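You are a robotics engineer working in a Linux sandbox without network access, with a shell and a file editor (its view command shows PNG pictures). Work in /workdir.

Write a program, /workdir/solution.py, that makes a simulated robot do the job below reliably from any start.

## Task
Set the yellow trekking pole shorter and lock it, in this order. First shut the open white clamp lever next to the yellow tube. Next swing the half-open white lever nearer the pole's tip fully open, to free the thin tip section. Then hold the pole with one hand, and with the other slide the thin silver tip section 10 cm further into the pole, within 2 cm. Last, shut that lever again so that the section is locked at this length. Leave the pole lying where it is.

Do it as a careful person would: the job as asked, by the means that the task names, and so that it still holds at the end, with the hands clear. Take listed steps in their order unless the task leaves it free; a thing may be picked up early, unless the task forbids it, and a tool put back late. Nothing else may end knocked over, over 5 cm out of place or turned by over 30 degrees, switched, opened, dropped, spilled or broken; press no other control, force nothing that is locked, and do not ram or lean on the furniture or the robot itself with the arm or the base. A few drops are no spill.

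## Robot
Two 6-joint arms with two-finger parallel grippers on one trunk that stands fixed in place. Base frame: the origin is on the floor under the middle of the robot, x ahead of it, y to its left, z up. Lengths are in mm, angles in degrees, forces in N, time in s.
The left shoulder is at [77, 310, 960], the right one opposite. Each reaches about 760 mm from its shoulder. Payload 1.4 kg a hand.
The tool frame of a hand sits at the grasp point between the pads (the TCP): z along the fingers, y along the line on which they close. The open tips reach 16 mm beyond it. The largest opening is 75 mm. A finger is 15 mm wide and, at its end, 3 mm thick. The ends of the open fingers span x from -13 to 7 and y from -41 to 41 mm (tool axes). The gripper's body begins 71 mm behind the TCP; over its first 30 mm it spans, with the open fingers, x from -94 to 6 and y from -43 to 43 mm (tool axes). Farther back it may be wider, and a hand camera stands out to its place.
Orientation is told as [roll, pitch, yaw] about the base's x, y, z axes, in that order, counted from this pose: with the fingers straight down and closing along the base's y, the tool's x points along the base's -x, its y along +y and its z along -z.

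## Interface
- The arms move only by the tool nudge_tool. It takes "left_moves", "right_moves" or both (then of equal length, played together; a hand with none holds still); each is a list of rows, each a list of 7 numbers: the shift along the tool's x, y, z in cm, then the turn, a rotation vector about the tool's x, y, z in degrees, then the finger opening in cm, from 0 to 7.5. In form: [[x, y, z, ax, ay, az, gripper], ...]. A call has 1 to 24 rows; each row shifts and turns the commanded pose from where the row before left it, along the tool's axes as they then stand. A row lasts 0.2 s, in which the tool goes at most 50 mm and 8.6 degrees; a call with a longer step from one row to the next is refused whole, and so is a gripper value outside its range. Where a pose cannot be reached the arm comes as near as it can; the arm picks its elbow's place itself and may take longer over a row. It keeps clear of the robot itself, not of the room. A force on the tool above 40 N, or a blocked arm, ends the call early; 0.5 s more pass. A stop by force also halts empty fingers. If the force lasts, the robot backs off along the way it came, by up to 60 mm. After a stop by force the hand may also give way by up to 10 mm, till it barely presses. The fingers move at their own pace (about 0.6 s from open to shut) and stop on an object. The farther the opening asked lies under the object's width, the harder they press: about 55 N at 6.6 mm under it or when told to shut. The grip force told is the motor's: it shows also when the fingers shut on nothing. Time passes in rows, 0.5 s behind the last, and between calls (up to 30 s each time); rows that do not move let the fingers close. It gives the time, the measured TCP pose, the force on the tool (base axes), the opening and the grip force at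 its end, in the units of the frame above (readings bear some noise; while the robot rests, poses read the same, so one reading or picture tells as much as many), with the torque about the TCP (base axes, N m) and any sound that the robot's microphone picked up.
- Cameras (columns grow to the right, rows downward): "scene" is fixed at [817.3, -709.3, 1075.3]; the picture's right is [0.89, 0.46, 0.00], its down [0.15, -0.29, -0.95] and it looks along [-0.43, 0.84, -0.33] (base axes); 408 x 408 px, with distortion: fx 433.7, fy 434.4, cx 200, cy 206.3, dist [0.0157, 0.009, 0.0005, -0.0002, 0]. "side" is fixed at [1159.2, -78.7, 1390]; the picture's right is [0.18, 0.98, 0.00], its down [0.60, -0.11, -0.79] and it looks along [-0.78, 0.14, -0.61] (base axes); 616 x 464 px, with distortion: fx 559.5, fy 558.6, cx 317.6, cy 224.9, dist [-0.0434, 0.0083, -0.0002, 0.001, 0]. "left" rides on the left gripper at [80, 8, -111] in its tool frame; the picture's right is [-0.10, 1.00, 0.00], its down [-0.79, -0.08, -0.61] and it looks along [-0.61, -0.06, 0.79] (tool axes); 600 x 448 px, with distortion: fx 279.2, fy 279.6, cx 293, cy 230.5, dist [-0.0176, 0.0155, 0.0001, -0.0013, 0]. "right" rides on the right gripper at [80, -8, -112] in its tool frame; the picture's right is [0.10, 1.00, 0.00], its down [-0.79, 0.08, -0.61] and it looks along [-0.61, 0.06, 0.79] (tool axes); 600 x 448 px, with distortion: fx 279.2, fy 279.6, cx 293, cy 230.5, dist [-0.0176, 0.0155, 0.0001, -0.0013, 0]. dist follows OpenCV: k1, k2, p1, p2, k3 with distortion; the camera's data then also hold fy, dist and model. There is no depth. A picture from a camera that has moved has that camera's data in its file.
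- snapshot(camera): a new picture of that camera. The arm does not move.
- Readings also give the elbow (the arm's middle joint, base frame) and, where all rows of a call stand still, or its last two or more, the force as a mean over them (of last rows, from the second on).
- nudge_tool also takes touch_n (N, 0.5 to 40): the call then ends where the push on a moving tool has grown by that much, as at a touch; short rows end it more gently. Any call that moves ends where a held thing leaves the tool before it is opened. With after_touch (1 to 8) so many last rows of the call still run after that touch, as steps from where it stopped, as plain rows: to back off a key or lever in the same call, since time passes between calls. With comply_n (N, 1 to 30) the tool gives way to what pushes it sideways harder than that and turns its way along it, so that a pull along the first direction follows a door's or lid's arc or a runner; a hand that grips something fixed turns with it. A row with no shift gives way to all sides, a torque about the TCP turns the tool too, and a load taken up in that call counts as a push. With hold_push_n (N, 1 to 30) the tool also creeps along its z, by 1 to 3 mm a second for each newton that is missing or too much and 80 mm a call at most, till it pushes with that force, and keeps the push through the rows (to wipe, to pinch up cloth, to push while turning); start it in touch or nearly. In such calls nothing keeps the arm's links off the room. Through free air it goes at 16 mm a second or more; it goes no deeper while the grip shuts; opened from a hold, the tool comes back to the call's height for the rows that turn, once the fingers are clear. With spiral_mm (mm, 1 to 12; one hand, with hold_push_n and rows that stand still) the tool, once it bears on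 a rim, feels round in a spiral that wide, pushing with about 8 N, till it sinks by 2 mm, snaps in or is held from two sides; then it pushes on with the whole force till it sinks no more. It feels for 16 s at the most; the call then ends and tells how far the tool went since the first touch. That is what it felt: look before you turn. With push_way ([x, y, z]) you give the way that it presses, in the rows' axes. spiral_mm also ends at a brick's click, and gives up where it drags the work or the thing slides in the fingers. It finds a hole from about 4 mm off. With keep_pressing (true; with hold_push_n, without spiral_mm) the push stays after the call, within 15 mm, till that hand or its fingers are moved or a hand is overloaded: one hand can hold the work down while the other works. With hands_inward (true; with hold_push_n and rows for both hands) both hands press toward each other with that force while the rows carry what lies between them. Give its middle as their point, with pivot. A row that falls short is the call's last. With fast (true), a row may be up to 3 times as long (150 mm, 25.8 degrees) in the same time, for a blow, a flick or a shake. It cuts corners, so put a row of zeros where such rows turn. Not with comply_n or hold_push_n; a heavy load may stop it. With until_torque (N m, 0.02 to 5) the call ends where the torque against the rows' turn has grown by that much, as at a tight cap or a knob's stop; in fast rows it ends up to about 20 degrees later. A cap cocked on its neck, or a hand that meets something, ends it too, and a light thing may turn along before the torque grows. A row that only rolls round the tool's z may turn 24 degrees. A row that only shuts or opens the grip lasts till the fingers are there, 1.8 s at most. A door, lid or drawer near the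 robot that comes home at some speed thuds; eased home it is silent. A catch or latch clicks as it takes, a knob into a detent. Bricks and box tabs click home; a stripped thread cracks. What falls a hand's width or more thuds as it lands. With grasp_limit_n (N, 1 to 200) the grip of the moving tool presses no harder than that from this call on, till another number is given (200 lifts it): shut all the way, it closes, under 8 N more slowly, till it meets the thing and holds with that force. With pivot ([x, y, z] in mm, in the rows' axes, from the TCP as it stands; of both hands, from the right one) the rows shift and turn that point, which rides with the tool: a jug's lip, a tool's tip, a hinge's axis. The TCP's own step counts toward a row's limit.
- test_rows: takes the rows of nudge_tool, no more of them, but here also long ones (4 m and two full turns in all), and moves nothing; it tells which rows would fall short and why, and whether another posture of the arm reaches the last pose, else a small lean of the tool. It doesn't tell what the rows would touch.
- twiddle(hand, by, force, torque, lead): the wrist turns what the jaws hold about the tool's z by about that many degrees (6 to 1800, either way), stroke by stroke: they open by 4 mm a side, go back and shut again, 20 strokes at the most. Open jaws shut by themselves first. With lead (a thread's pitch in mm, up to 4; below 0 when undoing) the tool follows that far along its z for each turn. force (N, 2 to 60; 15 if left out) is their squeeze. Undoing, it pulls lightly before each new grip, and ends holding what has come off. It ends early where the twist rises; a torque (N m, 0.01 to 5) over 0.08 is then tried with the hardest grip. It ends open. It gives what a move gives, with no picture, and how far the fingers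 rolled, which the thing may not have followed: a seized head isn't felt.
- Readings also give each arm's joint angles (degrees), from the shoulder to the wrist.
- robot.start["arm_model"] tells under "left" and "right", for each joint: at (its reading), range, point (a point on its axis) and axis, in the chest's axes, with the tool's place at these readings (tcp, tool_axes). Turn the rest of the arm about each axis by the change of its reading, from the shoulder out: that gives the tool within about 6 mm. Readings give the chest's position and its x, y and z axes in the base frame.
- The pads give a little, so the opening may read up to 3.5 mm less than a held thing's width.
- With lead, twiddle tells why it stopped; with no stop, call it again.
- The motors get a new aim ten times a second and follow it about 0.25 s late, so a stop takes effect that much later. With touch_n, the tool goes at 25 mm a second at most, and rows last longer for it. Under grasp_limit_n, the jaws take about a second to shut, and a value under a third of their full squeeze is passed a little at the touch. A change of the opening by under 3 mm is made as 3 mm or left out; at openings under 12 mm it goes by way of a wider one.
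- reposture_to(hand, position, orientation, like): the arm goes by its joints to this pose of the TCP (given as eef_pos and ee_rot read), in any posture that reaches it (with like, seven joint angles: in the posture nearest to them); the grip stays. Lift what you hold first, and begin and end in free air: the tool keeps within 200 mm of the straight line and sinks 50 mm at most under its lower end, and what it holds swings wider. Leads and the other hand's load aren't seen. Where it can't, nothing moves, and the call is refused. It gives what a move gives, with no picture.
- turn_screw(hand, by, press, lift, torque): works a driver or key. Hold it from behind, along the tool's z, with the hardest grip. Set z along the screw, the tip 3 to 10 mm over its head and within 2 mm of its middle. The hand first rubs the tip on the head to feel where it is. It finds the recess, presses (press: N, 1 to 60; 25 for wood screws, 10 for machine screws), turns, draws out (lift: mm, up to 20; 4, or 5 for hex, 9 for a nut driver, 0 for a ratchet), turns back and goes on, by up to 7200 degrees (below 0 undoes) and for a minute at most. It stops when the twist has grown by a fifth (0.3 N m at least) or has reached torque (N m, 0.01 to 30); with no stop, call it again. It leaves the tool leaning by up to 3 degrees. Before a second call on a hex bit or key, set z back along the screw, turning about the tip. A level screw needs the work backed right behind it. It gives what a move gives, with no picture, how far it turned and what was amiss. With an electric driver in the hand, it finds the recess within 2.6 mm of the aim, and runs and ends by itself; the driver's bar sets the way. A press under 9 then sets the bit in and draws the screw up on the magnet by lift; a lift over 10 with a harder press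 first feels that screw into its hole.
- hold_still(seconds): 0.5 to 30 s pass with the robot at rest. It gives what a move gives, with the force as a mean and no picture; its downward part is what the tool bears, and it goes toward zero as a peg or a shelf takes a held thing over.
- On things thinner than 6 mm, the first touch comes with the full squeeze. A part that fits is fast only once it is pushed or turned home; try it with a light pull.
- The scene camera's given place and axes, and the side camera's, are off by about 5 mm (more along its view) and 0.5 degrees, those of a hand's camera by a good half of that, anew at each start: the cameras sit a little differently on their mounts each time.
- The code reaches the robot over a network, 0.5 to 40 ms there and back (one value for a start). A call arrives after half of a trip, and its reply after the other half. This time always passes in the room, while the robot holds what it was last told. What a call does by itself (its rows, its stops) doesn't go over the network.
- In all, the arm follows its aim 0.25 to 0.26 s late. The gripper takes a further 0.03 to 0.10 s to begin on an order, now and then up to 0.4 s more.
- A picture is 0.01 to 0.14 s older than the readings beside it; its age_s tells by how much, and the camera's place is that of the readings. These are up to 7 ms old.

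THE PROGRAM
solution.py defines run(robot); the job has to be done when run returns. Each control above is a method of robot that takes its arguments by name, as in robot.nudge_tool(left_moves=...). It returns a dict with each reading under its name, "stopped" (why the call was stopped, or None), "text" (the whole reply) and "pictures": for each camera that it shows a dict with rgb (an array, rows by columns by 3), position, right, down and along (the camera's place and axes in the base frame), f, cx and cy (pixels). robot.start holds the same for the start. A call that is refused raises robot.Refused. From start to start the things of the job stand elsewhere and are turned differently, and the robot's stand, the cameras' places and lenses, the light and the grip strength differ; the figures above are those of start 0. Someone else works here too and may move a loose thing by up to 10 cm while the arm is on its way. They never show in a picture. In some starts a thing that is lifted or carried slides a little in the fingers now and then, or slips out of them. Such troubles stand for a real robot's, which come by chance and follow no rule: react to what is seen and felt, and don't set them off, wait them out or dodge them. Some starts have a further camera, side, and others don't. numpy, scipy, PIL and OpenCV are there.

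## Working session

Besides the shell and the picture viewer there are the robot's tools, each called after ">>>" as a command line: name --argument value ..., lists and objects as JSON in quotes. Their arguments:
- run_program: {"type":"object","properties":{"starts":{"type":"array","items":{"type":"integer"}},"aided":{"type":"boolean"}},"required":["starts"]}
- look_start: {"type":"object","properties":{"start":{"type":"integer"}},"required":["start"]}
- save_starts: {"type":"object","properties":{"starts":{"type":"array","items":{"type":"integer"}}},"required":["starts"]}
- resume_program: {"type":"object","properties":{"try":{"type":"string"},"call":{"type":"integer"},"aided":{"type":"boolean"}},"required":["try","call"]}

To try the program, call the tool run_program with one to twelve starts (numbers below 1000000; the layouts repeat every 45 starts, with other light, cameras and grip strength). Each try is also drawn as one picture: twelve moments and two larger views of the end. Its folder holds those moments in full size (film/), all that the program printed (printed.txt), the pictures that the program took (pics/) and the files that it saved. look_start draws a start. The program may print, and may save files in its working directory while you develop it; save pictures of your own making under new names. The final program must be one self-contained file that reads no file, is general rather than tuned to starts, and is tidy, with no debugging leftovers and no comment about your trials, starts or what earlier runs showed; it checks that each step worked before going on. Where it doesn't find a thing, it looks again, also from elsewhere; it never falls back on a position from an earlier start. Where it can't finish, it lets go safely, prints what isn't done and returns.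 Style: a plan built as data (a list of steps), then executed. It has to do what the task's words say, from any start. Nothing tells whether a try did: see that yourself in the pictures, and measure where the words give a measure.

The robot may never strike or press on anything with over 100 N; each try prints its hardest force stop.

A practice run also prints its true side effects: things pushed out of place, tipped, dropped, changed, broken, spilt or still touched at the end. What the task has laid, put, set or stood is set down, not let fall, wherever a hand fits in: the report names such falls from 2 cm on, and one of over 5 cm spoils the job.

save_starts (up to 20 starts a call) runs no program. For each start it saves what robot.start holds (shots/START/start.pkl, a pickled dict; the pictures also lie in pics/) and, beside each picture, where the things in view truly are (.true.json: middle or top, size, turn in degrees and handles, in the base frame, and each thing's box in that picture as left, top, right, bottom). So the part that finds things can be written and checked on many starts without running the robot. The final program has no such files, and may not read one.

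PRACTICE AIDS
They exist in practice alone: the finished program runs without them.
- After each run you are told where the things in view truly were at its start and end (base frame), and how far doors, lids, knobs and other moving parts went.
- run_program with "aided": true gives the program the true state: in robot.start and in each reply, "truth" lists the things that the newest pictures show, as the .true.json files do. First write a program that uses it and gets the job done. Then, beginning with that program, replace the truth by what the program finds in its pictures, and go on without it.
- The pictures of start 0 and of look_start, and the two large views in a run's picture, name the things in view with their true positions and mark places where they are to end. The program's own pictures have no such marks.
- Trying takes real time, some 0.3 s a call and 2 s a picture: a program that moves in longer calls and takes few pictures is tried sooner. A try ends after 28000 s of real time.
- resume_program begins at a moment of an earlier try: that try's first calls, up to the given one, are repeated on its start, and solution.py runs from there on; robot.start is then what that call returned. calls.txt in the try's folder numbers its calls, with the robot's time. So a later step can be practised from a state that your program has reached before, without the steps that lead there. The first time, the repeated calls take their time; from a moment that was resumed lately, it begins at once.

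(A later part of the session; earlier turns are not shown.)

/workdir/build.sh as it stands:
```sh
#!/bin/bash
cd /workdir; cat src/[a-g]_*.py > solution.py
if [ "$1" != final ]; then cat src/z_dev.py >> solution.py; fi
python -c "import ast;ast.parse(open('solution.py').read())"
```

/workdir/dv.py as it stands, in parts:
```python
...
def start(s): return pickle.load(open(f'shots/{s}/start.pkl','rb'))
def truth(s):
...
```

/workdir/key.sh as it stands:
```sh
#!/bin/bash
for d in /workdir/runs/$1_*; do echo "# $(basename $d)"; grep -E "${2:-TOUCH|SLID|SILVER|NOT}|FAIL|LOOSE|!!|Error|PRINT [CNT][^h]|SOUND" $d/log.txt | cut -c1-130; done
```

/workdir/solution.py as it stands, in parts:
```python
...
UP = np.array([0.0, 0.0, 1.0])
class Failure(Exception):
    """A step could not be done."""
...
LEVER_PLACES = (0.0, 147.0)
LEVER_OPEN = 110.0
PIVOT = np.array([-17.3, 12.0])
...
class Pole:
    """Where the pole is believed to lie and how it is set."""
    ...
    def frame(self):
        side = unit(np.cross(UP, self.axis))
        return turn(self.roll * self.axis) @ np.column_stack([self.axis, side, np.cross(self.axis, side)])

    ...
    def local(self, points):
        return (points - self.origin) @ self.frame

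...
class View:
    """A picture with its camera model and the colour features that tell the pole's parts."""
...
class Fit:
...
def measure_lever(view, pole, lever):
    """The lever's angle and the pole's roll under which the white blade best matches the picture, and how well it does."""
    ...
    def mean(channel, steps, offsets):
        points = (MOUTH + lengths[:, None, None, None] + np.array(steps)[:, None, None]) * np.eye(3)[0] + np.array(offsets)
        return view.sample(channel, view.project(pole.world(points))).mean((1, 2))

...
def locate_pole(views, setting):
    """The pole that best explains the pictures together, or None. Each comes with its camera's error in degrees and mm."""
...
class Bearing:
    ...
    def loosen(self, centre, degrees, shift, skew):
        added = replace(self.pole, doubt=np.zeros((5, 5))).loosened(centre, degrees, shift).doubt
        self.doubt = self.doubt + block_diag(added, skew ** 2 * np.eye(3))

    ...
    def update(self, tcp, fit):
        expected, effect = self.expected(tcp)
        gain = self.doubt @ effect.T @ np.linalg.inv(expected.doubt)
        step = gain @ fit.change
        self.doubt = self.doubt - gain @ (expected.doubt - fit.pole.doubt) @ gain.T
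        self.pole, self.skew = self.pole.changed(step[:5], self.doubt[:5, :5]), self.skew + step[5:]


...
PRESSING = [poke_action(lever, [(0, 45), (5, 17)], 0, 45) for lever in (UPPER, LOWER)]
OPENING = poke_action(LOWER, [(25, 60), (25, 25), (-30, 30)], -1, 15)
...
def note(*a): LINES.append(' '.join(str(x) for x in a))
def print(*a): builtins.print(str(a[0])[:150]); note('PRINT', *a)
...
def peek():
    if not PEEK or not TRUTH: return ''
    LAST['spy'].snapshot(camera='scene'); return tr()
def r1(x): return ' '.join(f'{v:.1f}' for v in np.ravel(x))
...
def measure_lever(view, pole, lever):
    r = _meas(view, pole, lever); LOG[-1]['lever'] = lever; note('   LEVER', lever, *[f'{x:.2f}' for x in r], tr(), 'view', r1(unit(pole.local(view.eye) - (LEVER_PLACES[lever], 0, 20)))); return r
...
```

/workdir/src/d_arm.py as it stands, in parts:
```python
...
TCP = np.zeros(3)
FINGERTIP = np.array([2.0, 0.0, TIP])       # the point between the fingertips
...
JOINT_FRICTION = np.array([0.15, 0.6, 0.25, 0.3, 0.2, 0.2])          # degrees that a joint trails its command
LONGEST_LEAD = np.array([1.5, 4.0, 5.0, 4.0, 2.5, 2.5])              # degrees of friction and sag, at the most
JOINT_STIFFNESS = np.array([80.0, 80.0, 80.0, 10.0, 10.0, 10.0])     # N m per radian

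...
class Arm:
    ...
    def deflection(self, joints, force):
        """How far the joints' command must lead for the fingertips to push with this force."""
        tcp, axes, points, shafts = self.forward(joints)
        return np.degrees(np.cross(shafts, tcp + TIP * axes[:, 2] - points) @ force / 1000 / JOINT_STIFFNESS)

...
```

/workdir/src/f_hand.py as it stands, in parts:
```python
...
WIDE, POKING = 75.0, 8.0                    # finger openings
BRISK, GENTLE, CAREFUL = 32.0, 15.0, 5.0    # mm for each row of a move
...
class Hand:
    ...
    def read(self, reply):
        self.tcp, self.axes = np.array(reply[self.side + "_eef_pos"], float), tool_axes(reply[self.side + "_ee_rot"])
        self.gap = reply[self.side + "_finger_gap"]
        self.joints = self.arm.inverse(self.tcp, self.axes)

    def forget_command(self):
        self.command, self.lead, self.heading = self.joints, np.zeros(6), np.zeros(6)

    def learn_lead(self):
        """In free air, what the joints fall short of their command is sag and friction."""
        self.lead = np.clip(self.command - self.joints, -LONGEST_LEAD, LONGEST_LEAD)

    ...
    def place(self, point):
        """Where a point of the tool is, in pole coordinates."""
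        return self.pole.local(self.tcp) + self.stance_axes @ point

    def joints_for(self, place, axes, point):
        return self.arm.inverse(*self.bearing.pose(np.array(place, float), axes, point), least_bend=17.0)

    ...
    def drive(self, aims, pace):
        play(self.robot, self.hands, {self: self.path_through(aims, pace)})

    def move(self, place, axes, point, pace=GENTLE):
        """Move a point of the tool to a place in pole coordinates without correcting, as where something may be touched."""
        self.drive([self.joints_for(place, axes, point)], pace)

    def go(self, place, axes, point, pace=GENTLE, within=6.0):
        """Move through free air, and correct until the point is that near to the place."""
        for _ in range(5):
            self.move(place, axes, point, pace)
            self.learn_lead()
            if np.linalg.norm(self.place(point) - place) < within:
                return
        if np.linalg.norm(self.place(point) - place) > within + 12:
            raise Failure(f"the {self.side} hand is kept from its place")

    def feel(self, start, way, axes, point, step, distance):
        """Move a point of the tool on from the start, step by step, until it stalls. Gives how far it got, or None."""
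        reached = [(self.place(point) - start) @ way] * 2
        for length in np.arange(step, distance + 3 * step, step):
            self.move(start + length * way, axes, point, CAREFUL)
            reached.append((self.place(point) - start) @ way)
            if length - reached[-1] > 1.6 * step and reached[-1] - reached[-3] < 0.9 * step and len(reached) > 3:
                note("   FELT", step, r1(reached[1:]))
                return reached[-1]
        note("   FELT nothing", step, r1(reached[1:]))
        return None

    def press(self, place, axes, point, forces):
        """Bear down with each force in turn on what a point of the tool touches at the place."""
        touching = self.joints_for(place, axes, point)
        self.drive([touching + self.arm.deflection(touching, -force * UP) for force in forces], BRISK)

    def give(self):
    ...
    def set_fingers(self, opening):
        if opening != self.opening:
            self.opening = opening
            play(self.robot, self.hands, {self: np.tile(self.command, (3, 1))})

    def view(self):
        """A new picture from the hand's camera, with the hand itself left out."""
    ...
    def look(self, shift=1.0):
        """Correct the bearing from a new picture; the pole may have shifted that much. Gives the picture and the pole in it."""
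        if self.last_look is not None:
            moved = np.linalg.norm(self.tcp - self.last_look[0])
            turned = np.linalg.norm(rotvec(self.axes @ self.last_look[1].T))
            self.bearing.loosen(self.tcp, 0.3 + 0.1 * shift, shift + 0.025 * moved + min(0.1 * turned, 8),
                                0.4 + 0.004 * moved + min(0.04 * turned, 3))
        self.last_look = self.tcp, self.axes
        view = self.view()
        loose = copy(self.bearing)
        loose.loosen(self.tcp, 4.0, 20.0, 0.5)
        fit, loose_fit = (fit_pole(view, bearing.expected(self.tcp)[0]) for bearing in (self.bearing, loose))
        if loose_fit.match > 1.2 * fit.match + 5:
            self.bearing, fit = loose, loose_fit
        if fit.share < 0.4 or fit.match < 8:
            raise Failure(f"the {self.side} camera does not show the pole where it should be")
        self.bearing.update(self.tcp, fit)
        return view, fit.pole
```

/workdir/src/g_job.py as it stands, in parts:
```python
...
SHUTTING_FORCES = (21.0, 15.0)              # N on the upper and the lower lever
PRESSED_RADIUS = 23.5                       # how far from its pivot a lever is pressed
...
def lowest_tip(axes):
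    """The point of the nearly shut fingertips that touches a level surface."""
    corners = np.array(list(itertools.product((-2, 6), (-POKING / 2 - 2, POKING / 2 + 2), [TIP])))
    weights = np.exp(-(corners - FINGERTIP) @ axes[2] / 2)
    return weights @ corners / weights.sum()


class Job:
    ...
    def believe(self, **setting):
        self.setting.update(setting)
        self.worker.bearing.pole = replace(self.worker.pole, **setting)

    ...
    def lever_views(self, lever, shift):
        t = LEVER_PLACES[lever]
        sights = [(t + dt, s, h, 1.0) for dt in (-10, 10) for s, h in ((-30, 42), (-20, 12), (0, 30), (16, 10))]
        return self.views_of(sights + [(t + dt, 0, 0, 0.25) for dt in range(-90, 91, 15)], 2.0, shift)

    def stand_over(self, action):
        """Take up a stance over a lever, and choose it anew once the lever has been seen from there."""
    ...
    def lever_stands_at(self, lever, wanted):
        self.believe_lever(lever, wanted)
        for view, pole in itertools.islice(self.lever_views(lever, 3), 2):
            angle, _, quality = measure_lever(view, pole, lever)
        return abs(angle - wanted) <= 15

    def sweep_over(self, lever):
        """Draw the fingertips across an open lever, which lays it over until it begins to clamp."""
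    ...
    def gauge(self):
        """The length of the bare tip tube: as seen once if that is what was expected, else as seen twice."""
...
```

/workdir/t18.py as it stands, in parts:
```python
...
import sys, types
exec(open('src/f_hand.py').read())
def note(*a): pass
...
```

```bash
cd /workdir && cat src/g_job.py src/z_dev.py
```

```text
# ---------------------------------------------------------------- the job

ATTEMPTS = 4
HOLD_DOWN = 18.0                            # N with which the pole is held on the table
LONGEST_GIVE = 85.0                         # an arm that rests farther than this from its command counts as blocked
SHUTTING_FORCES = (21.0, 15.0)              # N on the upper and the lower lever
PRESSED_RADIUS = 23.5                       # how far from its pivot a lever is pressed
LOOKOUTS = [(250, 240, 1020), (370, 330, 1010), (300, 150, 990), (240, 420, 980)]      # the left hand's; the right mirrors it


def depth(z):
    """The point of the tool that lies this far beyond the TCP."""
    return np.array([0.0, 0.0, z])


def lowest_tip(axes):
    """The point of the nearly shut fingertips that touches a level surface."""
    corners = np.array(list(itertools.product((-2, 6), (-POKING / 2 - 2, POKING / 2 + 2), [TIP])))
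    weights = np.exp(-(corners - FINGERTIP) @ axes[2] / 2)
    return weights @ corners / weights.sum()


class Job:
    """The steps of the job. Each checks its own result and raises Failure if it is wrong."""

    def __init__(self, robot):
        self.robot = robot
        self.hands = []
        self.hands += [Hand(robot, side, self.hands) for side in ("left", "right")]
        self.holder = self.worker = self.stance = self.wanted_silver = None
        self.holding = False
        self.setting, self.failed_stances = {}, []
        self.lookouts = itertools.cycle(LOOKOUTS)

    def believe(self, **setting):
        self.setting.update(setting)
        self.worker.bearing.pole = replace(self.worker.pole, **setting)

    def travel(self, aims):
        play(self.robot, self.hands, {hand: hand.path_through([aim], BRISK) for hand, aim in aims.items()})
        for hand in aims:
            hand.learn_lead()

    def stand_back(self):
        """Take both hands up to new places from which to look."""
        lookout = np.array(next(self.lookouts), float)
        self.travel({hand: hand.arm.inverse(lookout * (1, side, 1), tool_axes((0, 0, 0))) for hand, side in zip(self.hands, (1, -1))})

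    def survey(self):
        cameras = [name for name in ("scene", "side") if name in self.robot.start["pictures"]]
        views = [(View(self.robot.snapshot(camera=name)["pictures"][name]), 0.5, 6.0) for name in cameras]
        pole = locate_pole(views + [(hand.view(), 3.0, 13.0) for hand in self.hands], self.setting)
        if pole is None:
            raise Failure("no camera shows the yellow pole")
        return pole

    def feel_down(self, hand, place, axes, opening, touching, reach):
        """Come down over the place, looking on the way, until the fingers, opened for touching, rest on something.

        That should be when the TCP is the reach away from the place. Gives how much sooner it was.
        """
        hand.look(4)
        hand.go(place, axes, depth(60))
        hand.look(4)
        hand.set_fingers(opening)
        hand.go(place, axes, depth(reach + 24), within=3)
        hand.look(2)
        hand.set_fingers(touching)
        hand.go(place, axes, depth(reach + 20), within=2.5)
        travelled = hand.feel(place, axes[:, 2], axes, depth(reach + 20), 5.0, 34.0)
        if travelled is None:
            raise Failure(f"the {hand.side} hand felt nothing under it")
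        note("   TOUCH", r1(20 - travelled), r1(axes[:, 2]), r1(axes[:, 0]))
        return 20 - travelled

    def grip(self, hand, place, axes, height, width):
        hand.go(place, axes, depth(height), CAREFUL, 2.5)
        hand.set_fingers(0)
        if not width - 3.5 < hand.gap < width + 2.5:
            raise Failure(f"the {hand.side} hand did not get hold of the tube")

    def release(self, hand):
        """Stop pushing, let go of any tube and rise clear."""
        if hand.bearing is None or hand.place(TCP)[2] > HOVER:
            return
        place, axes = hand.place(TCP), hand.stance_axes
        hand.move(place, axes, TCP, GENTLE)
        if hand.opening == 0:
            hand.set_fingers(hand.gap + 24)
            hand.move(place, axes, depth(30))
        hand.go(hand.place(TCP) * (1, 1, 0) + (HOVER + 15) * UP, axes, TCP, within=12)
        hand.set_fingers(WIDE)

    def hold_pole(self):
        pole = self.survey()
        self.worker, self.holder = worker, holder = self.hands if pole.axis[1] > 0 else self.hands[::-1]
        for hand in self.hands:
            hand.bearing, hand.last_look, hand.opening = Bearing(pole), None, WIDE
        hold, first = choose_hold(holder.arm, worker.arm, holder.bearing)
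        place, opening = np.array([hold.t, 0, 0]), YELLOW_WIDTH + 24
        self.travel({holder: holder.joints_for(place + (GRIP_HEIGHT + HOVER) * UP, hold.axes, TCP),
                     worker: worker.joints_for((first.t, -10, 45 + HOVER), first.axes, FINGERTIP)})
        low_finger = opening / 2 * abs(hold.axes[2, 1])
        table = low_finger + self.feel_down(holder, place, hold.axes, opening, opening, low_finger)
        self.grip(holder, place, hold.axes, table + max(2.0, GRIP_HEIGHT - low_finger), YELLOW_WIDTH)
        holder.press(holder.place(TCP), holder.stance_axes, TCP, np.linspace(0, min(HOLD_DOWN, LONGEST_GIVE / holder.give()), 12))
        worker.bearing.pole = replace(worker.pole, bare_from=hold.t + 60)
        self.holding = True

    def choose(self, action):
        worker = self.worker
        stances = rate_stances(worker.arm, worker.bearing, action)
        self.stance = best_beside(stances, self.holder.arm.balls(self.holder.joints), worker.stance_axes, self.failed_stances)[0]

    def views_of(self, sights, aslant, shift):
        """Yields pictures of the sights, each from another place, and the pole in them."""
        worker, axes = self.worker, self.stance.axes
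        for place in viewpoints(worker.arm, worker.bearing, axes, self.holder.arm.balls(self.holder.joints), sights, aslant):
            worker.go(place, axes, FINGERTIP, BRISK, 10)
            worker.set_fingers(WIDE)
            yield worker.look(shift)

    def lever_views(self, lever, shift):
        t = LEVER_PLACES[lever]
        sights = [(t + dt, s, h, 1.0) for dt in (-10, 10) for s, h in ((-30, 42), (-20, 12), (0, 30), (16, 10))]
        return self.views_of(sights + [(t + dt, 0, 0, 0.25) for dt in range(-90, 91, 15)], 2.0, shift)

    def stand_over(self, action):
        """Take up a stance over a lever, and choose it anew once the lever has been seen from there."""
        self.release(self.worker)
        self.choose(action)
        self.worker.opening = WIDE
        self.worker.go((self.stance.t, -10, 25 + HOVER), self.stance.axes, FINGERTIP, BRISK, 12)
        self.worker.look()
        self.choose(action)

    def believe_lever(self, lever, angle):
        self.believe(levers=tuple(angle if k == lever else other for k, other in enumerate(self.worker.pole.levers)))

    def lever_stands_at(self, lever, wanted):
        self.believe_lever(lever, wanted)
        for view, pole in itertools.islice(self.lever_views(lever, 3), 2):
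            angle, _, quality = measure_lever(view, pole, lever)
        return abs(angle - wanted) <= 15

    def sweep_over(self, lever):
        """Draw the fingertips across an open lever, which lays it over until it begins to clamp."""
        worker, t = self.worker, LEVER_PLACES[lever]
        self.stand_over(SWEEPING[lever])
        measure_lever(*next(self.lever_views(lever, 1)), lever)
        axes, tip = self.stance.axes, lowest_tip(self.stance.axes)
        worker.set_fingers(POKING)
        worker.go((t, -50, 56), axes, tip)
        worker.go((t, -50, 30), axes, tip, within=3)
        worker.move((t, 3, 29), axes, tip, 2 * CAREFUL)
        note("   SWEPT", r1(worker.place(tip) - (t, 0, 0)), peek())
        worker.move(worker.place(tip) * (1, 1, 0) + (0, -3, 50), axes, tip)
        self.believe_lever(lever, 40.0)

    def press_down(self, lever, s, above, force):
        """Feel for the lever's blade from this height and press it down. Gives how high the fingertips then stand."""
        worker, t = self.worker, LEVER_PLACES[lever]
        axes, tip = self.stance.axes, lowest_tip(self.stance.axes)
        worker.set_fingers(POKING)
        worker.go((t, s, 52), axes, tip)
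        worker.go((t, s, above), axes, tip, within=2.5)
        if worker.feel(np.array([t, s, above]), -UP, axes, tip, 3.0, above - 12) is None:
            raise Failure("the fingertips did not meet the lever")
        for forces in ([1, 2], [3, 4], [5, 6], [*np.linspace(8, force, 6), force, force, 15, 10, 6]):
            dt, s, h = worker.place(tip) - (t, 0, 0)
            note("   PRESS", forces[0], r1([dt, s, h]), peek())
            if abs(dt) > 10 or not -9 < s < 12 or h < 9:
                raise Failure("the fingertips slid off the lever")
            on_blade = PIVOT[0] + np.sqrt(max(PRESSED_RADIUS ** 2 - (h - PIVOT[1]) ** 2, 0))
            worker.press((t, np.clip(on_blade, s - 3, s + 3), h), axes, tip, forces)
        note("   PRESSED", r1(worker.place(tip) - (t, 0, 0)), peek())
        pressed = worker.place(tip)
        worker.move(pressed, axes, tip)
        worker.move(pressed * (1, 1, 0) + 52 * UP, axes, tip)
        return pressed[2]

    def shut_lever(self, lever):
        self.sweep_over(lever)
        self.stand_over(PRESSING[lever])
        measure_lever(*next(self.lever_views(lever, 1)), lever)
        self.press_down(lever, 0, 40, SHUTTING_FORCES[lever])
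        self.lever_stands_at(lever, 0.0)
        self.press_down(lever, 4, 32, SHUTTING_FORCES[lever])
        if not self.lever_stands_at(lever, 0.0):
            note("   NOT SHUT")

    def open_lever(self, lever):
        worker, t = self.worker, LEVER_PLACES[lever]
        self.stand_over(OPENING)
        measure_lever(*next(self.lever_views(lever, 1)), lever)
        axes = self.stance.axes
        worker.set_fingers(POKING)
        worker.go((t, 25, 60), axes, FINGERTIP)
        worker.go((t, 25, 25), axes, FINGERTIP, within=3)
        for s, h in ((4, 25), (-10, 30), (-28, 32)):
            worker.move((t, s, h), axes, FINGERTIP, CAREFUL)
        note("   OPEN", r1(worker.place(FINGERTIP) - (t, 0, 0)), r1(axes[:, 0]), peek())
        worker.move((t, -4, 36), axes, FINGERTIP)
        worker.move((t, 0, 60), axes, FINGERTIP)
        if not self.lever_stands_at(lever, LEVER_OPEN):
            note("   NOT OPEN")

    def gauge(self):
        """The length of the bare tip tube: as seen once if that is what was expected, else as seen twice."""
        expected = [self.worker.pole.silver]
        end = MOUTH + expected[0]
        sights = [(t, 0, 0, 1.0) for t in (115, 130, 145, 160, 175, end - 25, end - 10, end, end + 10, end + 25)]
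        for view, pole in itertools.islice(self.views_of(sights + [(end + t, 0, 0, 0.4) for t in (60, 80, 95)], 0.0, 4), 5):
            silver, margin = measure_silver(view, pole)
            note("   SILVER", silver, r1(10 * margin), tr())
            if margin > 0.25:
                agreeing = [length for length in expected if abs(length - silver) < 9]
                if agreeing:
                    self.believe(silver=np.mean([silver, agreeing[-1]]))
                    return self.worker.pole.silver
                expected.append(silver)
        raise Failure("the length of the tip section cannot be seen")

    def push_tip(self, distance):
        """Grip the tip section and slide it in by the distance, or until it meets resistance."""
        worker, holder, axes, silver = self.worker, self.holder, self.stance.axes, self.worker.pole.silver
        place = np.array([min(self.stance.t + distance, MOUTH + silver - 20), 0, 0])
        opening = TIP_WIDTH + 24 * (1 - abs(axes[2, 1]))
        worker.go(place + (GRIP_HEIGHT + HOVER) * UP, axes, TCP, BRISK)
        sooner = self.feel_down(worker, place, axes, opening, POKING, TIP + 6)
        if sooner < -12:
            raise Failure("the fingers did not meet the tip section")
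        place -= sooner * axes[:, 2]
        worker.go(place, axes, depth(TIP + 15), within=4)
        worker.set_fingers(opening)
        self.grip(worker, place, axes, 8.5 + 4 * abs(axes[2, 1]), TIP_WIDTH)
        aim, done = worker.place(TCP), [0.0, 0.0]
        start, held = aim[0], holder.place(TCP)[0]
        for _ in range(16):
            step = np.clip(distance - done[-1], -15, 15)
            aim[0] -= step
            worker.move(aim, axes, TCP, 1.6 * CAREFUL)
            dragged = held - holder.place(TCP)[0]
            done.append(start - worker.place(TCP)[0] - dragged)
            self.believe(silver=silver - done[-1])
            stalled = abs(done[-3]) > 8 and abs(done[-1] - done[-3]) < 0.5 * abs(step)
            if abs(distance - done[-1]) < 4 or stalled or abs(dragged) > 14 or abs(aim[0] - worker.place(TCP)[0]) > 60:
                break
        note("   SLID", r1(done[-3:]), "drag", r1(dragged), peek())
        self.release(worker)

    def slide_in(self, distance):
        self.choose(SLIDING)
        silver = self.gauge()
        if self.wanted_silver is None:
            self.wanted_silver = silver - distance
        for _ in range(3):
            if abs(silver - self.wanted_silver) > 9:
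                self.push_tip(silver - self.wanted_silver)
                silver = self.gauge()
        if abs(silver - self.wanted_silver) > 15:
            raise Failure(f"the tip section is {silver - self.wanted_silver:.0f} mm from its place")

    def let_go(self):
        self.holding = False
        self.release(self.worker)
        self.release(self.holder)

    def recover(self):
        """Let go and stand back, so that the next attempt begins afresh and in another stance."""
        if self.stance is not None:
            self.failed_stances.append(self.stance.axes)
        for action in (self.let_go, self.let_go, self.stand_back):
            try:
                action()
            except (Failure, self.robot.Refused) as trouble:
                print(f"Trouble in withdrawing: {trouble}")

    def carry_out(self, step):
        """Try the step until it works. Gives whether it did."""
        self.stance, self.failed_stances = None, []
        for _ in range(ATTEMPTS):
            try:
                if step.needs_hold and not self.holding:
                    self.hold_pole()
                step.action(self, *step.arguments)
                return True
            except (Failure, self.robot.Refused) as trouble:
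                print(f"Could not {step.name}: {trouble}")
                self.recover()
        return False


@dataclass
class Step:
    name: str
    action: object
    arguments: tuple = ()
    needs_hold: bool = True


PLAN = [
    Step("take hold of the pole", Job.hold_pole, needs_hold=False),
    Step("shut the upper lever", Job.shut_lever, (UPPER,)),
    Step("open the lower lever", Job.open_lever, (LOWER,)),
    Step("slide the tip section in", Job.slide_in, (SLIDE,)),
    Step("shut the lower lever", Job.shut_lever, (LOWER,)),
    Step("let go of the pole", Job.let_go, needs_hold=False),
]


def run(robot):
    job = Job(robot)
    for done, step in enumerate(PLAN):
        if not job.carry_out(step):
            print("Not done: " + "; ".join(step.name for step in PLAN[done:]))
            return
    print("The pole is set shorter and locked.")


# ---- development logging
import pickle, sys, traceback, time, builtins
LOG = []; LINES = []; TRUTH = {}; LAST = {}
def note(*a): LINES.append(' '.join(str(x) for x in a))
def print(*a): builtins.print(str(a[0])[:150]); note('PRINT', *a)
class Spy:
    def __init__(s, r): s.r = r; s.start = r.start; s.Refused = r.Refused; s.n = 0; s.last = r.start; s.see(r.start); LAST['spy'] = s
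    def see(s, rep):
        for t in rep.get('truth') or []:
            for k in ['upper lever', 'lower lever', 'lower section', 'middle section']:
                if k in t['name'] and 'eight' in t['name']: TRUTH[k] = t
    def __getattr__(s, name):
        def call(**kw):
            rep = getattr(s.r, name)(**kw); s.n += 1; s.see(rep)
            if 'left_eef_pos' in rep: s.last = rep
            if rep['stopped'] or 'reach' in rep['text']: note('  !!', s.n, rep['text'][:200].replace('\n', ' '))
            for w in ('click', 'thud', 'sound', 'crack'):
                if w in rep['text']: note('  SOUND', s.n, rep['text'][max(0, rep['text'].index(w) - 30):][:80].replace('\n', ' ')); break
            return rep
        return call
def tr(): return '[' + ' '.join(f"{TRUTH[k]['now']:.0f}" for k in ['upper lever', 'lower lever', 'lower section', 'middle section'] if k in TRUTH) + ']'
PEEK = False
def peek():
    if not PEEK or not TRUTH: return ''
    LAST['spy'].snapshot(camera='scene'); return tr()
def r1(x): return ' '.join(f'{v:.1f}' for v in np.ravel(x))
_move, _look, _fit, _meas, _fing, _sil = Hand.move, Hand.look, fit_pole, measure_lever, Hand.set_fingers, measure_silver
def move(s, place, axes, point, pace=GENTLE):
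    _move(s, place, axes, point, pace)
    other = [h for h in s.hands if h is not s][0]
    note(f'  {s.robot.n} {s.side[0]} to', r1(place), '| at', r1(s.place(point)), '| F', r1(np.array(s.robot.last[s.side + '_force']) @ s.pole.frame), '| o', r1(other.place(TCP) if other.bearing else 0), '| dq', r1(s.command - s.joints))
def fing(s, o):
    n = s.robot.n; _fing(s, o)
    if s.robot.n > n: note(f'  {s.robot.n} {s.side[0]} fingers {o:.0f} ->', s.gap)
def fit_pole(view, pole, samples=1200):
    f = _fit(view, pole, samples); LAST['fits'] = LAST.get('fits', [])[-1:] + [(f, pole)]; return f
def look(s, *a, **k):
    r = None
    try:
        r = _look(s, *a, **k); return r
    finally:
        loose = r is not None and LAST['fits'][1][0].pole is r[1]; f, prior = LAST['fits'][int(loose)]
        LOG.append(dict(n=s.robot.n, side=s.side, tcp=s.tcp, axes=s.axes, gap=s.gap, offset=s.camera_offset, prior=vars(prior).copy(), fit=vars(f.pole).copy(), truth=dict(TRUTH), step=LAST.get('step'), ok=r is not None))
        note(f'{s.robot.n} {s.side[0]} LOOK m={f.match:.0f} sh={f.share:.2f} ch', r1(f.change), 'sd', r1(np.sqrt(np.diag(prior.doubt))), 'skew', r1(s.bearing.skew @ s.pole.frame), tr(), 'FAIL' if r is None else 'LOOSE' if loose else '')
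def measure_lever(view, pole, lever):
    r = _meas(view, pole, lever); LOG[-1]['lever'] = lever; note('   LEVER', lever, *[f'{x:.2f}' for x in r], tr(), 'view', r1(unit(pole.local(view.eye) - (LEVER_PLACES[lever], 0, 20)))); return r
def measure_silver(view, pole):
    LOG[-1]['silver'] = True; return _sil(view, pole)
Hand.move, Hand.look, Hand.set_fingers = move, look, fing
_choose = Job.choose
def choose(job, action):
    _choose(job, action); note('   STANCE', job.stance.t, 'c', r1(job.stance.cost), 'x', r1(job.stance.axes[:, 0]), 'z', r1(job.stance.axes[:, 2]))
Job.choose = choose
def _wrap(name, fn):
    def g(job, *a):
        LAST['step'] = name; note('==', name, job.robot.n); return fn(job, *a)
    return g
PLAN = [replace(p, action=_wrap(p.name, p.action)) for p in PLAN]
_run = run
def run(robot):
    try: _run(Spy(robot))
    except Exception: note(traceback.format_exc()); builtins.print(traceback.format_exc()[-160:])
    open('log.txt', 'w').write('\n'.join(LINES)); pickle.dump(LOG, open('looks.pkl', 'wb'))
```

```bash
cd /workdir && grep -h SOUND runs/*/log.txt | cut -c1-140 | sort | uniq -c | sort -rn | head; ./key.sh 018 "PRESS|FELT|OPEN|LEVER|!!|==" | head -120; cat rp.py
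```

```text
# 018_start1
== take hold of the pole 0
   FELT 5.0 0.7 -2.6 3.6 7.7 13.3 17.4 18.1 19.2
== shut the upper lever 28
   LEVER 0 105.00 -0.67 0.17 [110 60 200 100] view 0.6 0.1 0.8
   LEVER 0 65.00 -0.74 0.00 [44 60 200 100] view 0.6 0.3 0.8
   FELT 3.0 -0.4 6.6 8.6 9.5 10.4 10.9 11.1
   PRESS 1 -0.9 -2.5 28.9 [44 60 200 100]
   PRESS 3 -1.8 -0.6 27.5 [41 60 200 100]
   PRESS 5 -2.0 0.6 24.9 [37 60 200 100]
   PRESS 8.0 -2.1 3.9 19.0 [24 60 200 100]
   PRESSED -0.6 11.8 11.4 [-0 60 200 100]
   LEVER 0 5.00 -3.95 0.15 [-0 60 200 100] view 0.6 0.3 0.7
   LEVER 0 10.00 -1.15 0.19 [-0 60 200 100] view 0.4 0.2 0.9
   FELT 3.0 1.4 1.3 5.6 9.5 10.4 15.6 15.2 15.8
   PRESS 1 -0.6 3.5 16.2 [-0 60 200 100]
   PRESS 3 -1.3 3.9 15.4 [-0 60 200 100]
   PRESS 5 -1.3 4.7 14.0 [-0 60 200 100]
   PRESS 8.0 -1.6 5.2 12.3 [-0 60 200 100]
   PRESSED -1.6 5.4 13.9 [-0 60 200 100]
   LEVER 0 10.00 -4.13 0.16 [-0 60 200 100] view 0.6 0.3 0.8
   LEVER 0 10.00 -1.20 0.19 [-0 60 200 100] view 0.4 0.2 0.9
== open the lower lever 97
   LEVER 1 40.00 -1.82 0.05 [-0 60 200 100] view 0.6 0.2 0.7
   OPEN -2.2 -6.7 22.4 0.9 -0.4 -0.1 [-0 110 200 100]
   LEVER 1 95.00 -1.44 0.06 [-0 110 200 100] view 0.7 0.2 0.7
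   LEVER 1 90.00 -1.31 0.09 [-0 110 200 100] view 0.4 0.1 0.9
   NOT OPEN
== slide the tip section in 115
   FELT 5.0 -0.1 5.1 8.8 11.5 12.3 13.1
== shut the lower lever 159
   LEVER 1 90.00 0.60 0.04 [-0 110 108 100] view 0.6 0.3 0.7
   LEVER 1 65.00 0.77 0.00 [-0 42 108 100] view 0.7 0.2 0.7
   FELT 3.0 2.0 3.2 7.9 8.0 7.5 9.2
   PRESS 1 0.3 -0.0 30.8 [-0 40 108 100]
   PRESS 3 0.9 0.9 30.0 [-0 40 108 100]
   PRESS 5 0.4 1.4 28.7 [-0 40 108 100]
   PRESS 8.0 0.2 3.8 24.8 [-0 30 108 100]
   PRESSED 0.7 6.5 19.4 [-0 4 108 100]
   LEVER 1 0.00 -2.33 0.18 [-0 4 108 100] view 0.6 0.2 0.7
   LEVER 1 10.00 -2.27 0.20 [-0 4 108 100] view 0.4 0.2 0.9
   FELT 3.0 -1.9 4.4 5.7 9.6 10.0 10.0
   PRESS 1 0.0 3.6 22.0 [-0 4 108 100]
   PRESS 3 -1.1 4.6 20.9 [-0 4 108 100]
   PRESS 5 0.3 5.1 19.7 [-0 4 108 100]
   PRESS 8.0 -0.8 5.6 18.6 [-0 4 108 100]
   PRESSED 0.4 5.0 19.3 [-0 -0 108 100]
   LEVER 1 10.00 -2.22 0.17 [-0 -0 108 100] view 0.7 0.2 0.7
   LEVER 1 10.00 -2.22 0.20 [-0 -0 108 100] view 0.4 0.2 0.9
== let go of the pole 228
# 018_start10
== take hold of the pole 0
   FELT 5.0 -0.5 4.0 9.2 12.2 12.4 12.5
== shut the upper lever 21
   LEVER 0 110.00 -5.43 0.53 [110 60 200 100] view 0.5 -0.3 0.8
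   LEVER 0 90.00 1.52 0.00 [40 60 200 100] view 0.5 -0.2 0.8
   FELT 3.0 0.3 3.9 5.5 7.4 9.4 9.6
   PRESS 1 -0.4 0.4 30.4 [39 60 200 100]
   PRESS 3 -0.4 1.0 28.3 [34 60 200 100]
   PRESS 5 1.0 3.3 27.7 [34 60 200 100]
   PRESS 8.0 1.5 4.9 25.0 [28 60 200 100]
   PRESSED 1.2 7.9 15.7 [-0 60 200 100]
   LEVER 0 0.00 -4.92 0.60 [-0 60 200 100] view 0.5 -0.2 0.8
   LEVER 0 0.00 0.97 0.60 [-0 60 200 100] view 0.2 -0.3 0.9
   FELT 3.0 1.1 5.0 7.1 8.7 10.4 12.7 13.3 13.3
   PRESS 1 -2.2 5.0 18.7 [-0 60 200 100]
   PRESS 3 -0.1 6.3 18.5 [-0 60 200 100]
   PRESS 5 0.5 6.7 18.2 [-0 60 200 100]
   PRESS 8.0 0.7 6.7 17.7 [-0 60 200 100]
   PRESSED 0.3 6.8 18.2 [-0 60 200 100]
   LEVER 0 0.00 -2.24 0.58 [-0 60 200 100] view 0.5 -0.2 0.8
   LEVER 0 5.00 -2.38 0.60 [-0 60 200 100] view 0.2 -0.3 0.9
== open the lower lever 89
   LEVER 1 95.00 0.37 0.00 [-0 60 200 100] view 0.5 -0.3 0.8
   OPEN -1.1 -18.2 28.4 -0.0 -1.0 0.0 [-0 110 200 100]
   LEVER 1 110.00 -2.55 0.45 [-0 110 200 100] view 0.5 -0.3 0.8
   LEVER 1 105.00 0.52 0.32 [-0 110 200 100] view -0.4 -0.3 0.9
== slide the tip section in 107
   FELT 5.0 0.5 4.0 8.7 13.8 17.9 18.3 18.9
== shut the lower lever 146
   LEVER 1 110.00 -2.05 0.47 [-0 110 98 100] view 0.5 -0.2 0.9
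   LEVER 1 90.00 0.86 0.00 [-0 41 98 100] view 0.5 -0.2 0.9
   FELT 3.0 1.2 2.0 4.4 4.7 5.6
   PRESS 1 0.3 0.4 34.4 [-0 39 98 100]
   PRESS 3 0.8 -1.1 33.6 [-0 38 98 100]
   PRESS 5 1.4 0.1 31.4 [-0 33 98 100]
   PRESS 8.0 1.4 2.3 28.6 [-0 27 98 100]
   PRESSED 4.3 3.4 20.3 [-0 -0 98 100]
   LEVER 1 0.00 -2.28 0.51 [-0 -0 98 100] view 0.5 -0.2 0.9
   LEVER 1 5.00 0.77 0.49 [-0 -0 98 100] view -0.4 -0.2 0.9
   FELT 3.0 0.5 3.1 5.5 9.7 11.7 15.3 15.4 15.6
   PRESS 1 0.7 3.6 16.4 [-0 -0 98 100]
   PRESS 3 1.3 4.5 16.7 [-0 -0 98 100]
   PRESS 5 1.0 4.2 16.5 [-0 -0 98 100]
   PRESS 8.0 1.8 4.9 16.1 [-0 -0 98 100]
   PRESSED 1.3 4.8 16.4 [-0 -0 98 100]
   LEVER 1 0.00 -2.70 0.48 [-0 -0 98 100] view 0.5 -0.2 0.9
   LEVER 1 5.00 0.13 0.48 [-0 -0 98 100] view -0.4 -0.2 0.9
== let go of the pole 218
# 018_start27
== take hold of the pole 0
   FELT 5.0 1.2 3.8 9.3 13.1 13.4 13.5
== shut the upper lever 20
   LEVER 0 110.00 -2.25 0.55 [110 60 200 100] view 0.7 0.6 0.4
   LEVER 0 95.00 0.34 0.00 [43 60 200 100] view 0.6 -0.1 0.8
   FELT 3.0 -0.4 0.2 5.2 6.5 7.7 8.3
   PRESS 1 -2.7 -1.1 31.7 [40 60 200 100]
   PRESS 3 -0.0 -3.5 30.3 [40 60 200 100]
   PRESS 5 1.3 -1.6 27.0 [34 60 200 100]
   PRESS 8.0 2.1 2.5 21.6 [24 60 200 100]
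   PRESSED 2.5 7.3 13.9 [-0 60 200 100]
   LEVER 0 5.00 0.96 0.48 [-0 60 200 100] view 0.6 -0.1 0.8
   LEVER 0 0.00 0.90 0.36 [-0 60 200 100] view 0.7 -0.2 0.7
   FELT 3.0 1.9 -1.3 1.2
   PRESS 1 -2.0 3.4 30.8 [-0 60 200 100]
   PRESS 3 6.3 4.4 18.5 [-0 60 200 100]
   PRESS 5 4.4 7.4 16.4 [-0 60 200 100]
   PRESS 8.0 3.6 8.6 15.1 [-0 60 200 100]
  !! 78 clock: 97.3 left_eef_pos: [320.3, -334.6, 764.6] left_ee_rot: [48.9, 7.7, -171.4] left_force: [-6.6, 16.7, 7.8] left_wrist
PRINT Could not shut the upper lever: stopped in row 12 (left hand): the arm was blocked; the commanded pose is now the measured o
import sys,time,warnings
from dv import *
for f in ('a_base','b_pole','c_view','d_arm'): exec(open(f'/workdir/src/{f}.py').read())
FIELDS=set(Pole.__dataclass_fields__)
def mkpole(d):
    p=Pole(**{k:v for k,v in d.items() if k in FIELDS})
    return p if len(p.doubt)==6 else replace(p,doubt=block_diag(p.doubt,3.0**2))
def rundir(r): return f'/workdir/runs/{r}' if not os.path.isdir(r) else r
def looks(r):
    d=rundir(r); L=pickle.load(open(d+'/looks.pkl','rb'))
    calls=[int(x.split()[0]) for x in open(d+'/calls.txt') if 'snapshot' in x]
    pics=[f for f in sorted(glob.glob(d+'/pics/*.png')) if not os.path.basename(f).startswith('000')]
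    m=dict(zip(calls,pics))
    for l in L: l['dir']=d; l['file']=m[l['n']]
    return L
def load(l):
    c=loadpic(l['file']); v=View(c); v.eye=v.eye+l['axes']@l.get('offset',np.zeros(3))
    for body in [(FINGER + (0, l['gap'] / 2, 0)) * (1, side, 1) for side in (-1, 1)] + [PALM]: v.hide(l['tcp'] + body @ l['axes'].T, 4)
    return c,v
def draw(c,v,p,sc=2,mask=True):
    im=cv2.resize(c['rgb'][:,:,::-1],None,fx=sc,fy=sc,interpolation=cv2.INTER_CUBIC)
    if mask: cv2.drawContours(im,[(k*sc).astype(np.int32) for k in cv2.findContours(1-v.clear,cv2.RETR_LIST,cv2.CHAIN_APPROX_SIMPLE)[0]],-1,(255,0,0),1)
    e=p.edges(v.eye,5.0)
    for q in v.project(p.world(e.points)): cv2.circle(im,tuple(np.round(q*sc+(sc-1)/2).astype(int)),1,(0,0,255),-1)
    for t,a in zip(LEVER_PLACES,p.levers):
        for side in (-1,1):
            q=v.project(p.world(np.column_stack([t+side*BLADE[:,3],blade_points(a)])))
            cv2.polylines(im,[np.round(q*sc+(sc-1)/2).astype(np.int32)],False,(0,200,0),1)
    return im
def label(im,t): cv2.putText(im,t,(5,18),0,0.6,(0,255,0),2); return im
if __name__=='__main__':
    ims=[]
    for a in sys.argv[1:]:
        r,ns=a.split(':')
        for l in looks(r):
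            if str(l['n']) in ns.split(','):
                c,v=load(l); ims.append(label(draw(c,v,mkpole(l['fit']),1.5)[:510,100:800].copy(),f"{r} {l['n']}"))
    cv2.imwrite('/workdir/v/m1.png',mont(ims,min(3,len(ims))))
```

```bash
cd /workdir && cp -r src src_v3 && python - <<'EOF'
import re
def sub(f,a,b,n=1):
    s=open(f).read(); assert s.count(a)>=1,(f,a); assert n!=1 or s.count(a)==1,(f,a,s.count(a)); open(f,'w').write(s.replace(a,b))
sub('src/d_arm.py','LONGEST_LEAD = np.array([1.5, 4.0, 5.0, 4.0, 2.5, 2.5])              # degrees of friction and sag, at the most\n','')
f='src/f_hand.py'
sub(f,'np.clip(self.command - self.joints, -LONGEST_LEAD, LONGEST_LEAD)','self.command - self.joints')
sub(f,'''        for _ in range(5):
            self.move(place, axes, point, pace)
            self.learn_lead()
            if np.linalg.norm(self.place(point) - place) < within:
                return
        if np.linalg.norm(self.place(point) - place) > within + 12:
            raise Failure(f"the {self.side} hand is kept from its place")
''','''        miss = np.inf
        for _ in range(5):
            self.move(place, axes, point, pace)
            before, miss = miss, np.linalg.norm(self.place(point) - place)
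            if miss > max(within + 12, before - 3):
                break
            self.learn_lead()
            if miss < within:
                break
        if miss > within + 12:
            raise Failure(f"the {self.side} hand is kept from its place")
''')
sub(f,'if length - reached[-1] > 1.6 * step and reached[-1] - reached[-3] < 0.9 * step and len(reached) > 3:','if len(reached) > 5 and length - reached[-1] > 1.6 * step + 2 and reached[-1] - reached[-3] < 0.9 * step:')
sub(f,'np.arange(step, distance + 3 * step, step)','np.arange(step, distance + 4 * step, step)')
sub(f,'''    def press(self, place, axes, point, forces):
        """Bear down with each force in turn on what a point of the tool touches at the place."""
        touching = self.joints_for(place, axes, point)
        self.drive([touching + self.arm.deflection(touching, -force * UP) for force in forces], BRISK)
''','''    def press(self, place, axes, point, way, forces):
        """Push this way with each force in turn on what a point of the tool touches at the place."""
        touching = self.joints_for(place, axes, point)
        self.drive([touching + self.arm.deflection(touching, force * self.pole.frame @ way) for force in forces], BRISK)
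''')
sub(f,'''                                0.4 + 0.004 * moved + min(0.04 * turned, 3))''','''                                0.4 + 0.004 * moved + min(0.04 * turned, 3), 1.5)''')
f='src/g_job.py'
sub(f,'SHUTTING_FORCES = (21.0, 15.0)','SHUTTING_FORCES = (22.0, 19.0)')
sub(f,'PRESSED_RADIUS = 23.5 ','PRESSED_RADIUS = 22.5 ')
sub(f,'''        self.setting, self.failed_stances = {}, []
''','''        self.failed_stances = []
''')
sub(f,'''    def believe(self, **setting):
        self.setting.update(setting)
        self.worker.bearing.pole = replace(self.worker.pole, **setting)
''','''    def believe(self, **setting):
        self.worker.bearing.pole = replace(self.worker.pole, **setting)

    def believe_silver(self, length, doubt):
        self.believe(silver=length)
        self.worker.bearing.loosen(self.worker.tcp, 0.0, 0.0, 0.0, doubt)
''')
sub(f,'''zip(self.hands, (1, -1))})
''','''zip(self.hands, (1, -1))})
        for hand in self.hands:
            hand.forget_command()
''')
sub(f,'''        pole = locate_pole(views + [(hand.view(), 3.0, 13.0) for hand in self.hands], self.setting)
''','''        setting = dict(silver=self.worker.pole.silver, levers=self.worker.pole.levers) if self.worker else {}
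        pole = locate_pole(views + [(hand.view(), 3.0, 13.0) for hand in self.hands], setting)
''')
sub(f,'holder.press(holder.place(TCP), holder.stance_axes, TCP, np.linspace','holder.press(holder.place(TCP), holder.stance_axes, TCP, -UP, np.linspace')
s=open(f).read()
a=s.index('    def press_down('); b=s.index('    def gauge(')
s=s[:a]+'''    def tip_on_blade(self, lever, tip):
        dt, s, h = self.worker.place(tip) - (LEVER_PLACES[lever], 0, 0)
        note("   PRESS", r1([dt, s, h]), peek())
        if abs(dt) > 11 or not -10 < s < 15 or h < 7:
            raise Failure("the fingertips slid off the lever")
        return s, h

    def press_down(self, lever, start, above, light_forces):
        """Feel for the lever's blade from this place above it, follow it down with light forces and press it home."""
        worker, t, force = self.worker, LEVER_PLACES[lever], SHUTTING_FORCES[lever]
        axes, tip = self.stance.axes, lowest_tip(self.stance.axes)
        way = np.array([0.25 * axes[0, 2], 0.25 * min(axes[1, 2], 0) - 0.1, -1])
        worker.set_fingers(POKING)
        worker.go((t, start, 52), axes, tip)
        worker.go((t, start, above), axes, tip, within=2.5)
        if worker.feel(np.array([t, start, above]), -UP, axes, tip, 3.0, above - 12) is None:
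            raise Failure("the fingertips did not meet the lever")
        for forces in [*light_forces, [*np.linspace(8, force, 6), force, force, 14, 8, 4, 3, 3]]:
            s, h = self.tip_on_blade(lever, tip)
            on_blade = PIVOT[0] + np.sqrt(max(PRESSED_RADIUS ** 2 - (h - PIVOT[1]) ** 2, 0))
            worker.press((t, np.clip(min(on_blade, 3.0), s - 3, s + 3), h), axes, tip, way, forces)
        self.tip_on_blade(lever, tip)
        pressed = worker.place(tip)
        worker.move(pressed + 3 * UP, axes, tip)
        worker.move(pressed * (1, 1, 0) + 52 * UP, axes, tip)

    def shut_lever(self, lever):
        self.sweep_over(lever)
        self.stand_over(PRESSING[lever])
        measure_lever(*next(self.lever_views(lever, 1)), lever)
        self.press_down(lever, -1, 42, [[1, 2], [3, 4], [5, 6]])
        self.lever_stands_at(lever, 0.0)
        self.press_down(lever, 2, 32, [[2, 4, 6]])
        if not self.lever_stands_at(lever, 0.0):
            note("   NOT SHUT")

    def open_lever(self, lever):
        worker, t = self.worker, LEVER_PLACES[lever]
        self.stand_over(OPENING)
        measure_lever(*next(self.lever_views(lever, 1)), lever)
        axes = self.stance.axes
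        worker.set_fingers(POKING)
        worker.go((t, 25, 60), axes, FINGERTIP)
        worker.go((t, 25, 25), axes, FINGERTIP, within=3)
        for s, h in ((4, 25), (-10, 30), (-22, 31)):
            worker.move((t, s, h), axes, FINGERTIP, CAREFUL)
        note("   OPEN", r1(worker.place(FINGERTIP) - (t, 0, 0)), r1(axes[:, 0]), peek())
        worker.press((t, worker.place(FINGERTIP)[1], 30), axes, FINGERTIP, (0, -1, 0.1), [3, 4, 5, 5])
        note("   OPEN", r1(worker.place(FINGERTIP) - (t, 0, 0)), peek())
        worker.move((t, -4, 36), axes, FINGERTIP)
        worker.move((t, 0, 60), axes, FINGERTIP)
        if not self.lever_stands_at(lever, LEVER_OPEN):
            note("   NOT OPEN")

'''+s[b:]
open(f,'w').write(s)
sub(f,'self.believe(silver=np.mean([silver, agreeing[-1]]))','self.believe_silver(np.mean([silver, agreeing[-1]]), 3.0)')
sub(f,'self.believe(silver=silver - done[-1])','self.believe_silver(silver - done[-1], 2.5)')
EOF
./build.sh && echo 'PEEK = True' >> solution.py && cat t3.py
```

```text
import sys,time
from dv import *
for f in ('a_base','b_pole','c_view'): exec(open(f'src/{f}.py').read())
for s in range(int(sys.argv[1]),int(sys.argv[2])):
    d=start(s); o,a=truth(s); T=Pole(o,a,None); out=f'{s:2d}'
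    for cam in ('scene','side'):
        t=time.time(); v=View(d['pictures'][cam]); r=sorted(find_pole(v,0.7),key=lambda f:-f.match)
        if not r: out+=f' | {cam} none'; continue
        f=r[0]; p=f.pole; alt=max([g.match for g in r if g.pole.axis@p.axis<0],default=0)
        out+=f' | {f.match:3.0f}/{alt:3.0f} sh={f.share:.2f} y={f.yellow:2.0f} e={np.round(T.local(p.origin)).astype(int)} a={np.round(np.degrees(p.axis@T.frame[:,1:])).astype(int)}'
    print(out)
```

```bash
cd /workdir && sed -i 's/(0, -1, 0.1), \[3, 4, 5, 5\])/(0, -1, 0.1), [1, 2, 3, 4, 5, 5])/' src/g_job.py && ./build.sh && echo 'PEEK = True' >> solution.py && cat dv.py && ls shots | wc -l && cat > t3.py <<'EOF'
import sys,time
from dv import *
for f in ('a_base','b_pole','c_view'): exec(open(f'src/{f}.py').read())
for s in range(int(sys.argv[1]),int(sys.argv[2])):
    d=start(s); o,a=truth(s); T=Pole(o,a,None); out=f'{s:2d}'
    V={k:View(p) for k,p in d['pictures'].items()}
    for cams in (('scene','side','left','right'),('scene','left','right')):
        t=time.time()
        p=locate_pole([(V[c],*((0.5,6.0) if c in('scene','side') else (3.0,13.0))) for c in cams if c in V],{})
        if p is None: out+=' | NONE'; continue
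        out+=f' | e={np.round(T.local(p.origin)).astype(int)} a={np.round(np.degrees(p.axis@T.frame[:,1:])).astype(int)} dot={p.axis@a:.0f} sil={p.silver:.0f} {time.time()-t:.0f}s'
    print(out,'side' in V,flush=True)
EOF
export OMP_NUM_THREADS=1; nohup python t3.py 0 45 > v/t3.txt 2>&1 &
```

```text
import json,glob,os,pickle,cv2,numpy as np
from mont import mont
Z=np.array([0,0,1.])
def unit(v): v=np.asarray(v,float); return v/np.linalg.norm(v)
def loadpic(f):
    c=json.load(open(f[:-4]+'.json')); c={k:(np.array(v) if isinstance(v,list) else v) for k,v in c.items()}
    c['rgb']=cv2.imread(f)[:,:,::-1].copy(); return c
def start(s): return pickle.load(open(f'shots/{s}/start.pkl','rb'))
def truth(s):
    th={}
    for f in glob.glob(f'shots/{s}/pics/*.true.json'):
        for t in json.load(open(f))['things']:
            n=t['name']
            for k in ['upper lever','lower lever','trekking pole','lower section','middle section']:
                if k in n: th[k]=t
    U=np.array(th['upper lever']['pivot']);L=np.array(th['lower lever']['pivot']);T=np.array(th['lower section']['handles'][0])
    a=unit(L-U)
    for i in range(5):
        sd=unit(np.cross(Z,a)); up=np.cross(a,sd)
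        o=U+17.3*sd-12*up; a=unit(T-o)
    o=(o+L+17.3*sd-12*up-147*a)/2
    return o,a
def proj(c,P):
    P=np.asarray(P,float); d=P-c['position']; z=d@c['along']; z=np.where(z>1,z,np.nan)
    x=d@c['right']/z; y=d@c['down']/z; k=c.get('dist',np.zeros(5)); r=x*x+y*y
    g=1+k[0]*r+k[1]*r*r+k[4]*r**3
    return np.stack([c['f']*(x*g+2*k[2]*x*y+k[3]*(r+2*x*x))+c['cx'],c.get('fy',c['f'])*(y*g+k[2]*(r+2*y*y)+2*k[3]*x*y)+c['cy']],-1)
def strip(c,o,a,t0,t1,w=40,res=2):
    t=np.arange(t0,t1,1/res); u=np.arange(-w,w,1/res)
    n=unit(np.cross(a,c['position']-o)); n=-n
    P=o+t[None,:,None]*a+u[:,None,None]*n
    uv=np.nan_to_num(proj(c,P),nan=-10).astype(np.float32)
    return cv2.remap(c['rgb'],uv[...,0],uv[...,1],cv2.INTER_CUBIC)[:,:,::-1].copy()
def ruler(im,t0,res,step=50):
    for t in range(int(np.ceil(t0/step))*step,int(t0+im.shape[1]/res),step):
        x=int((t-t0)*res); cv2.line(im,(x,0),(x,12),(255,0,0),1); cv2.putText(im,str(t),(x+2,12),0,0.4,(255,0,0),1)
    return im
45
```

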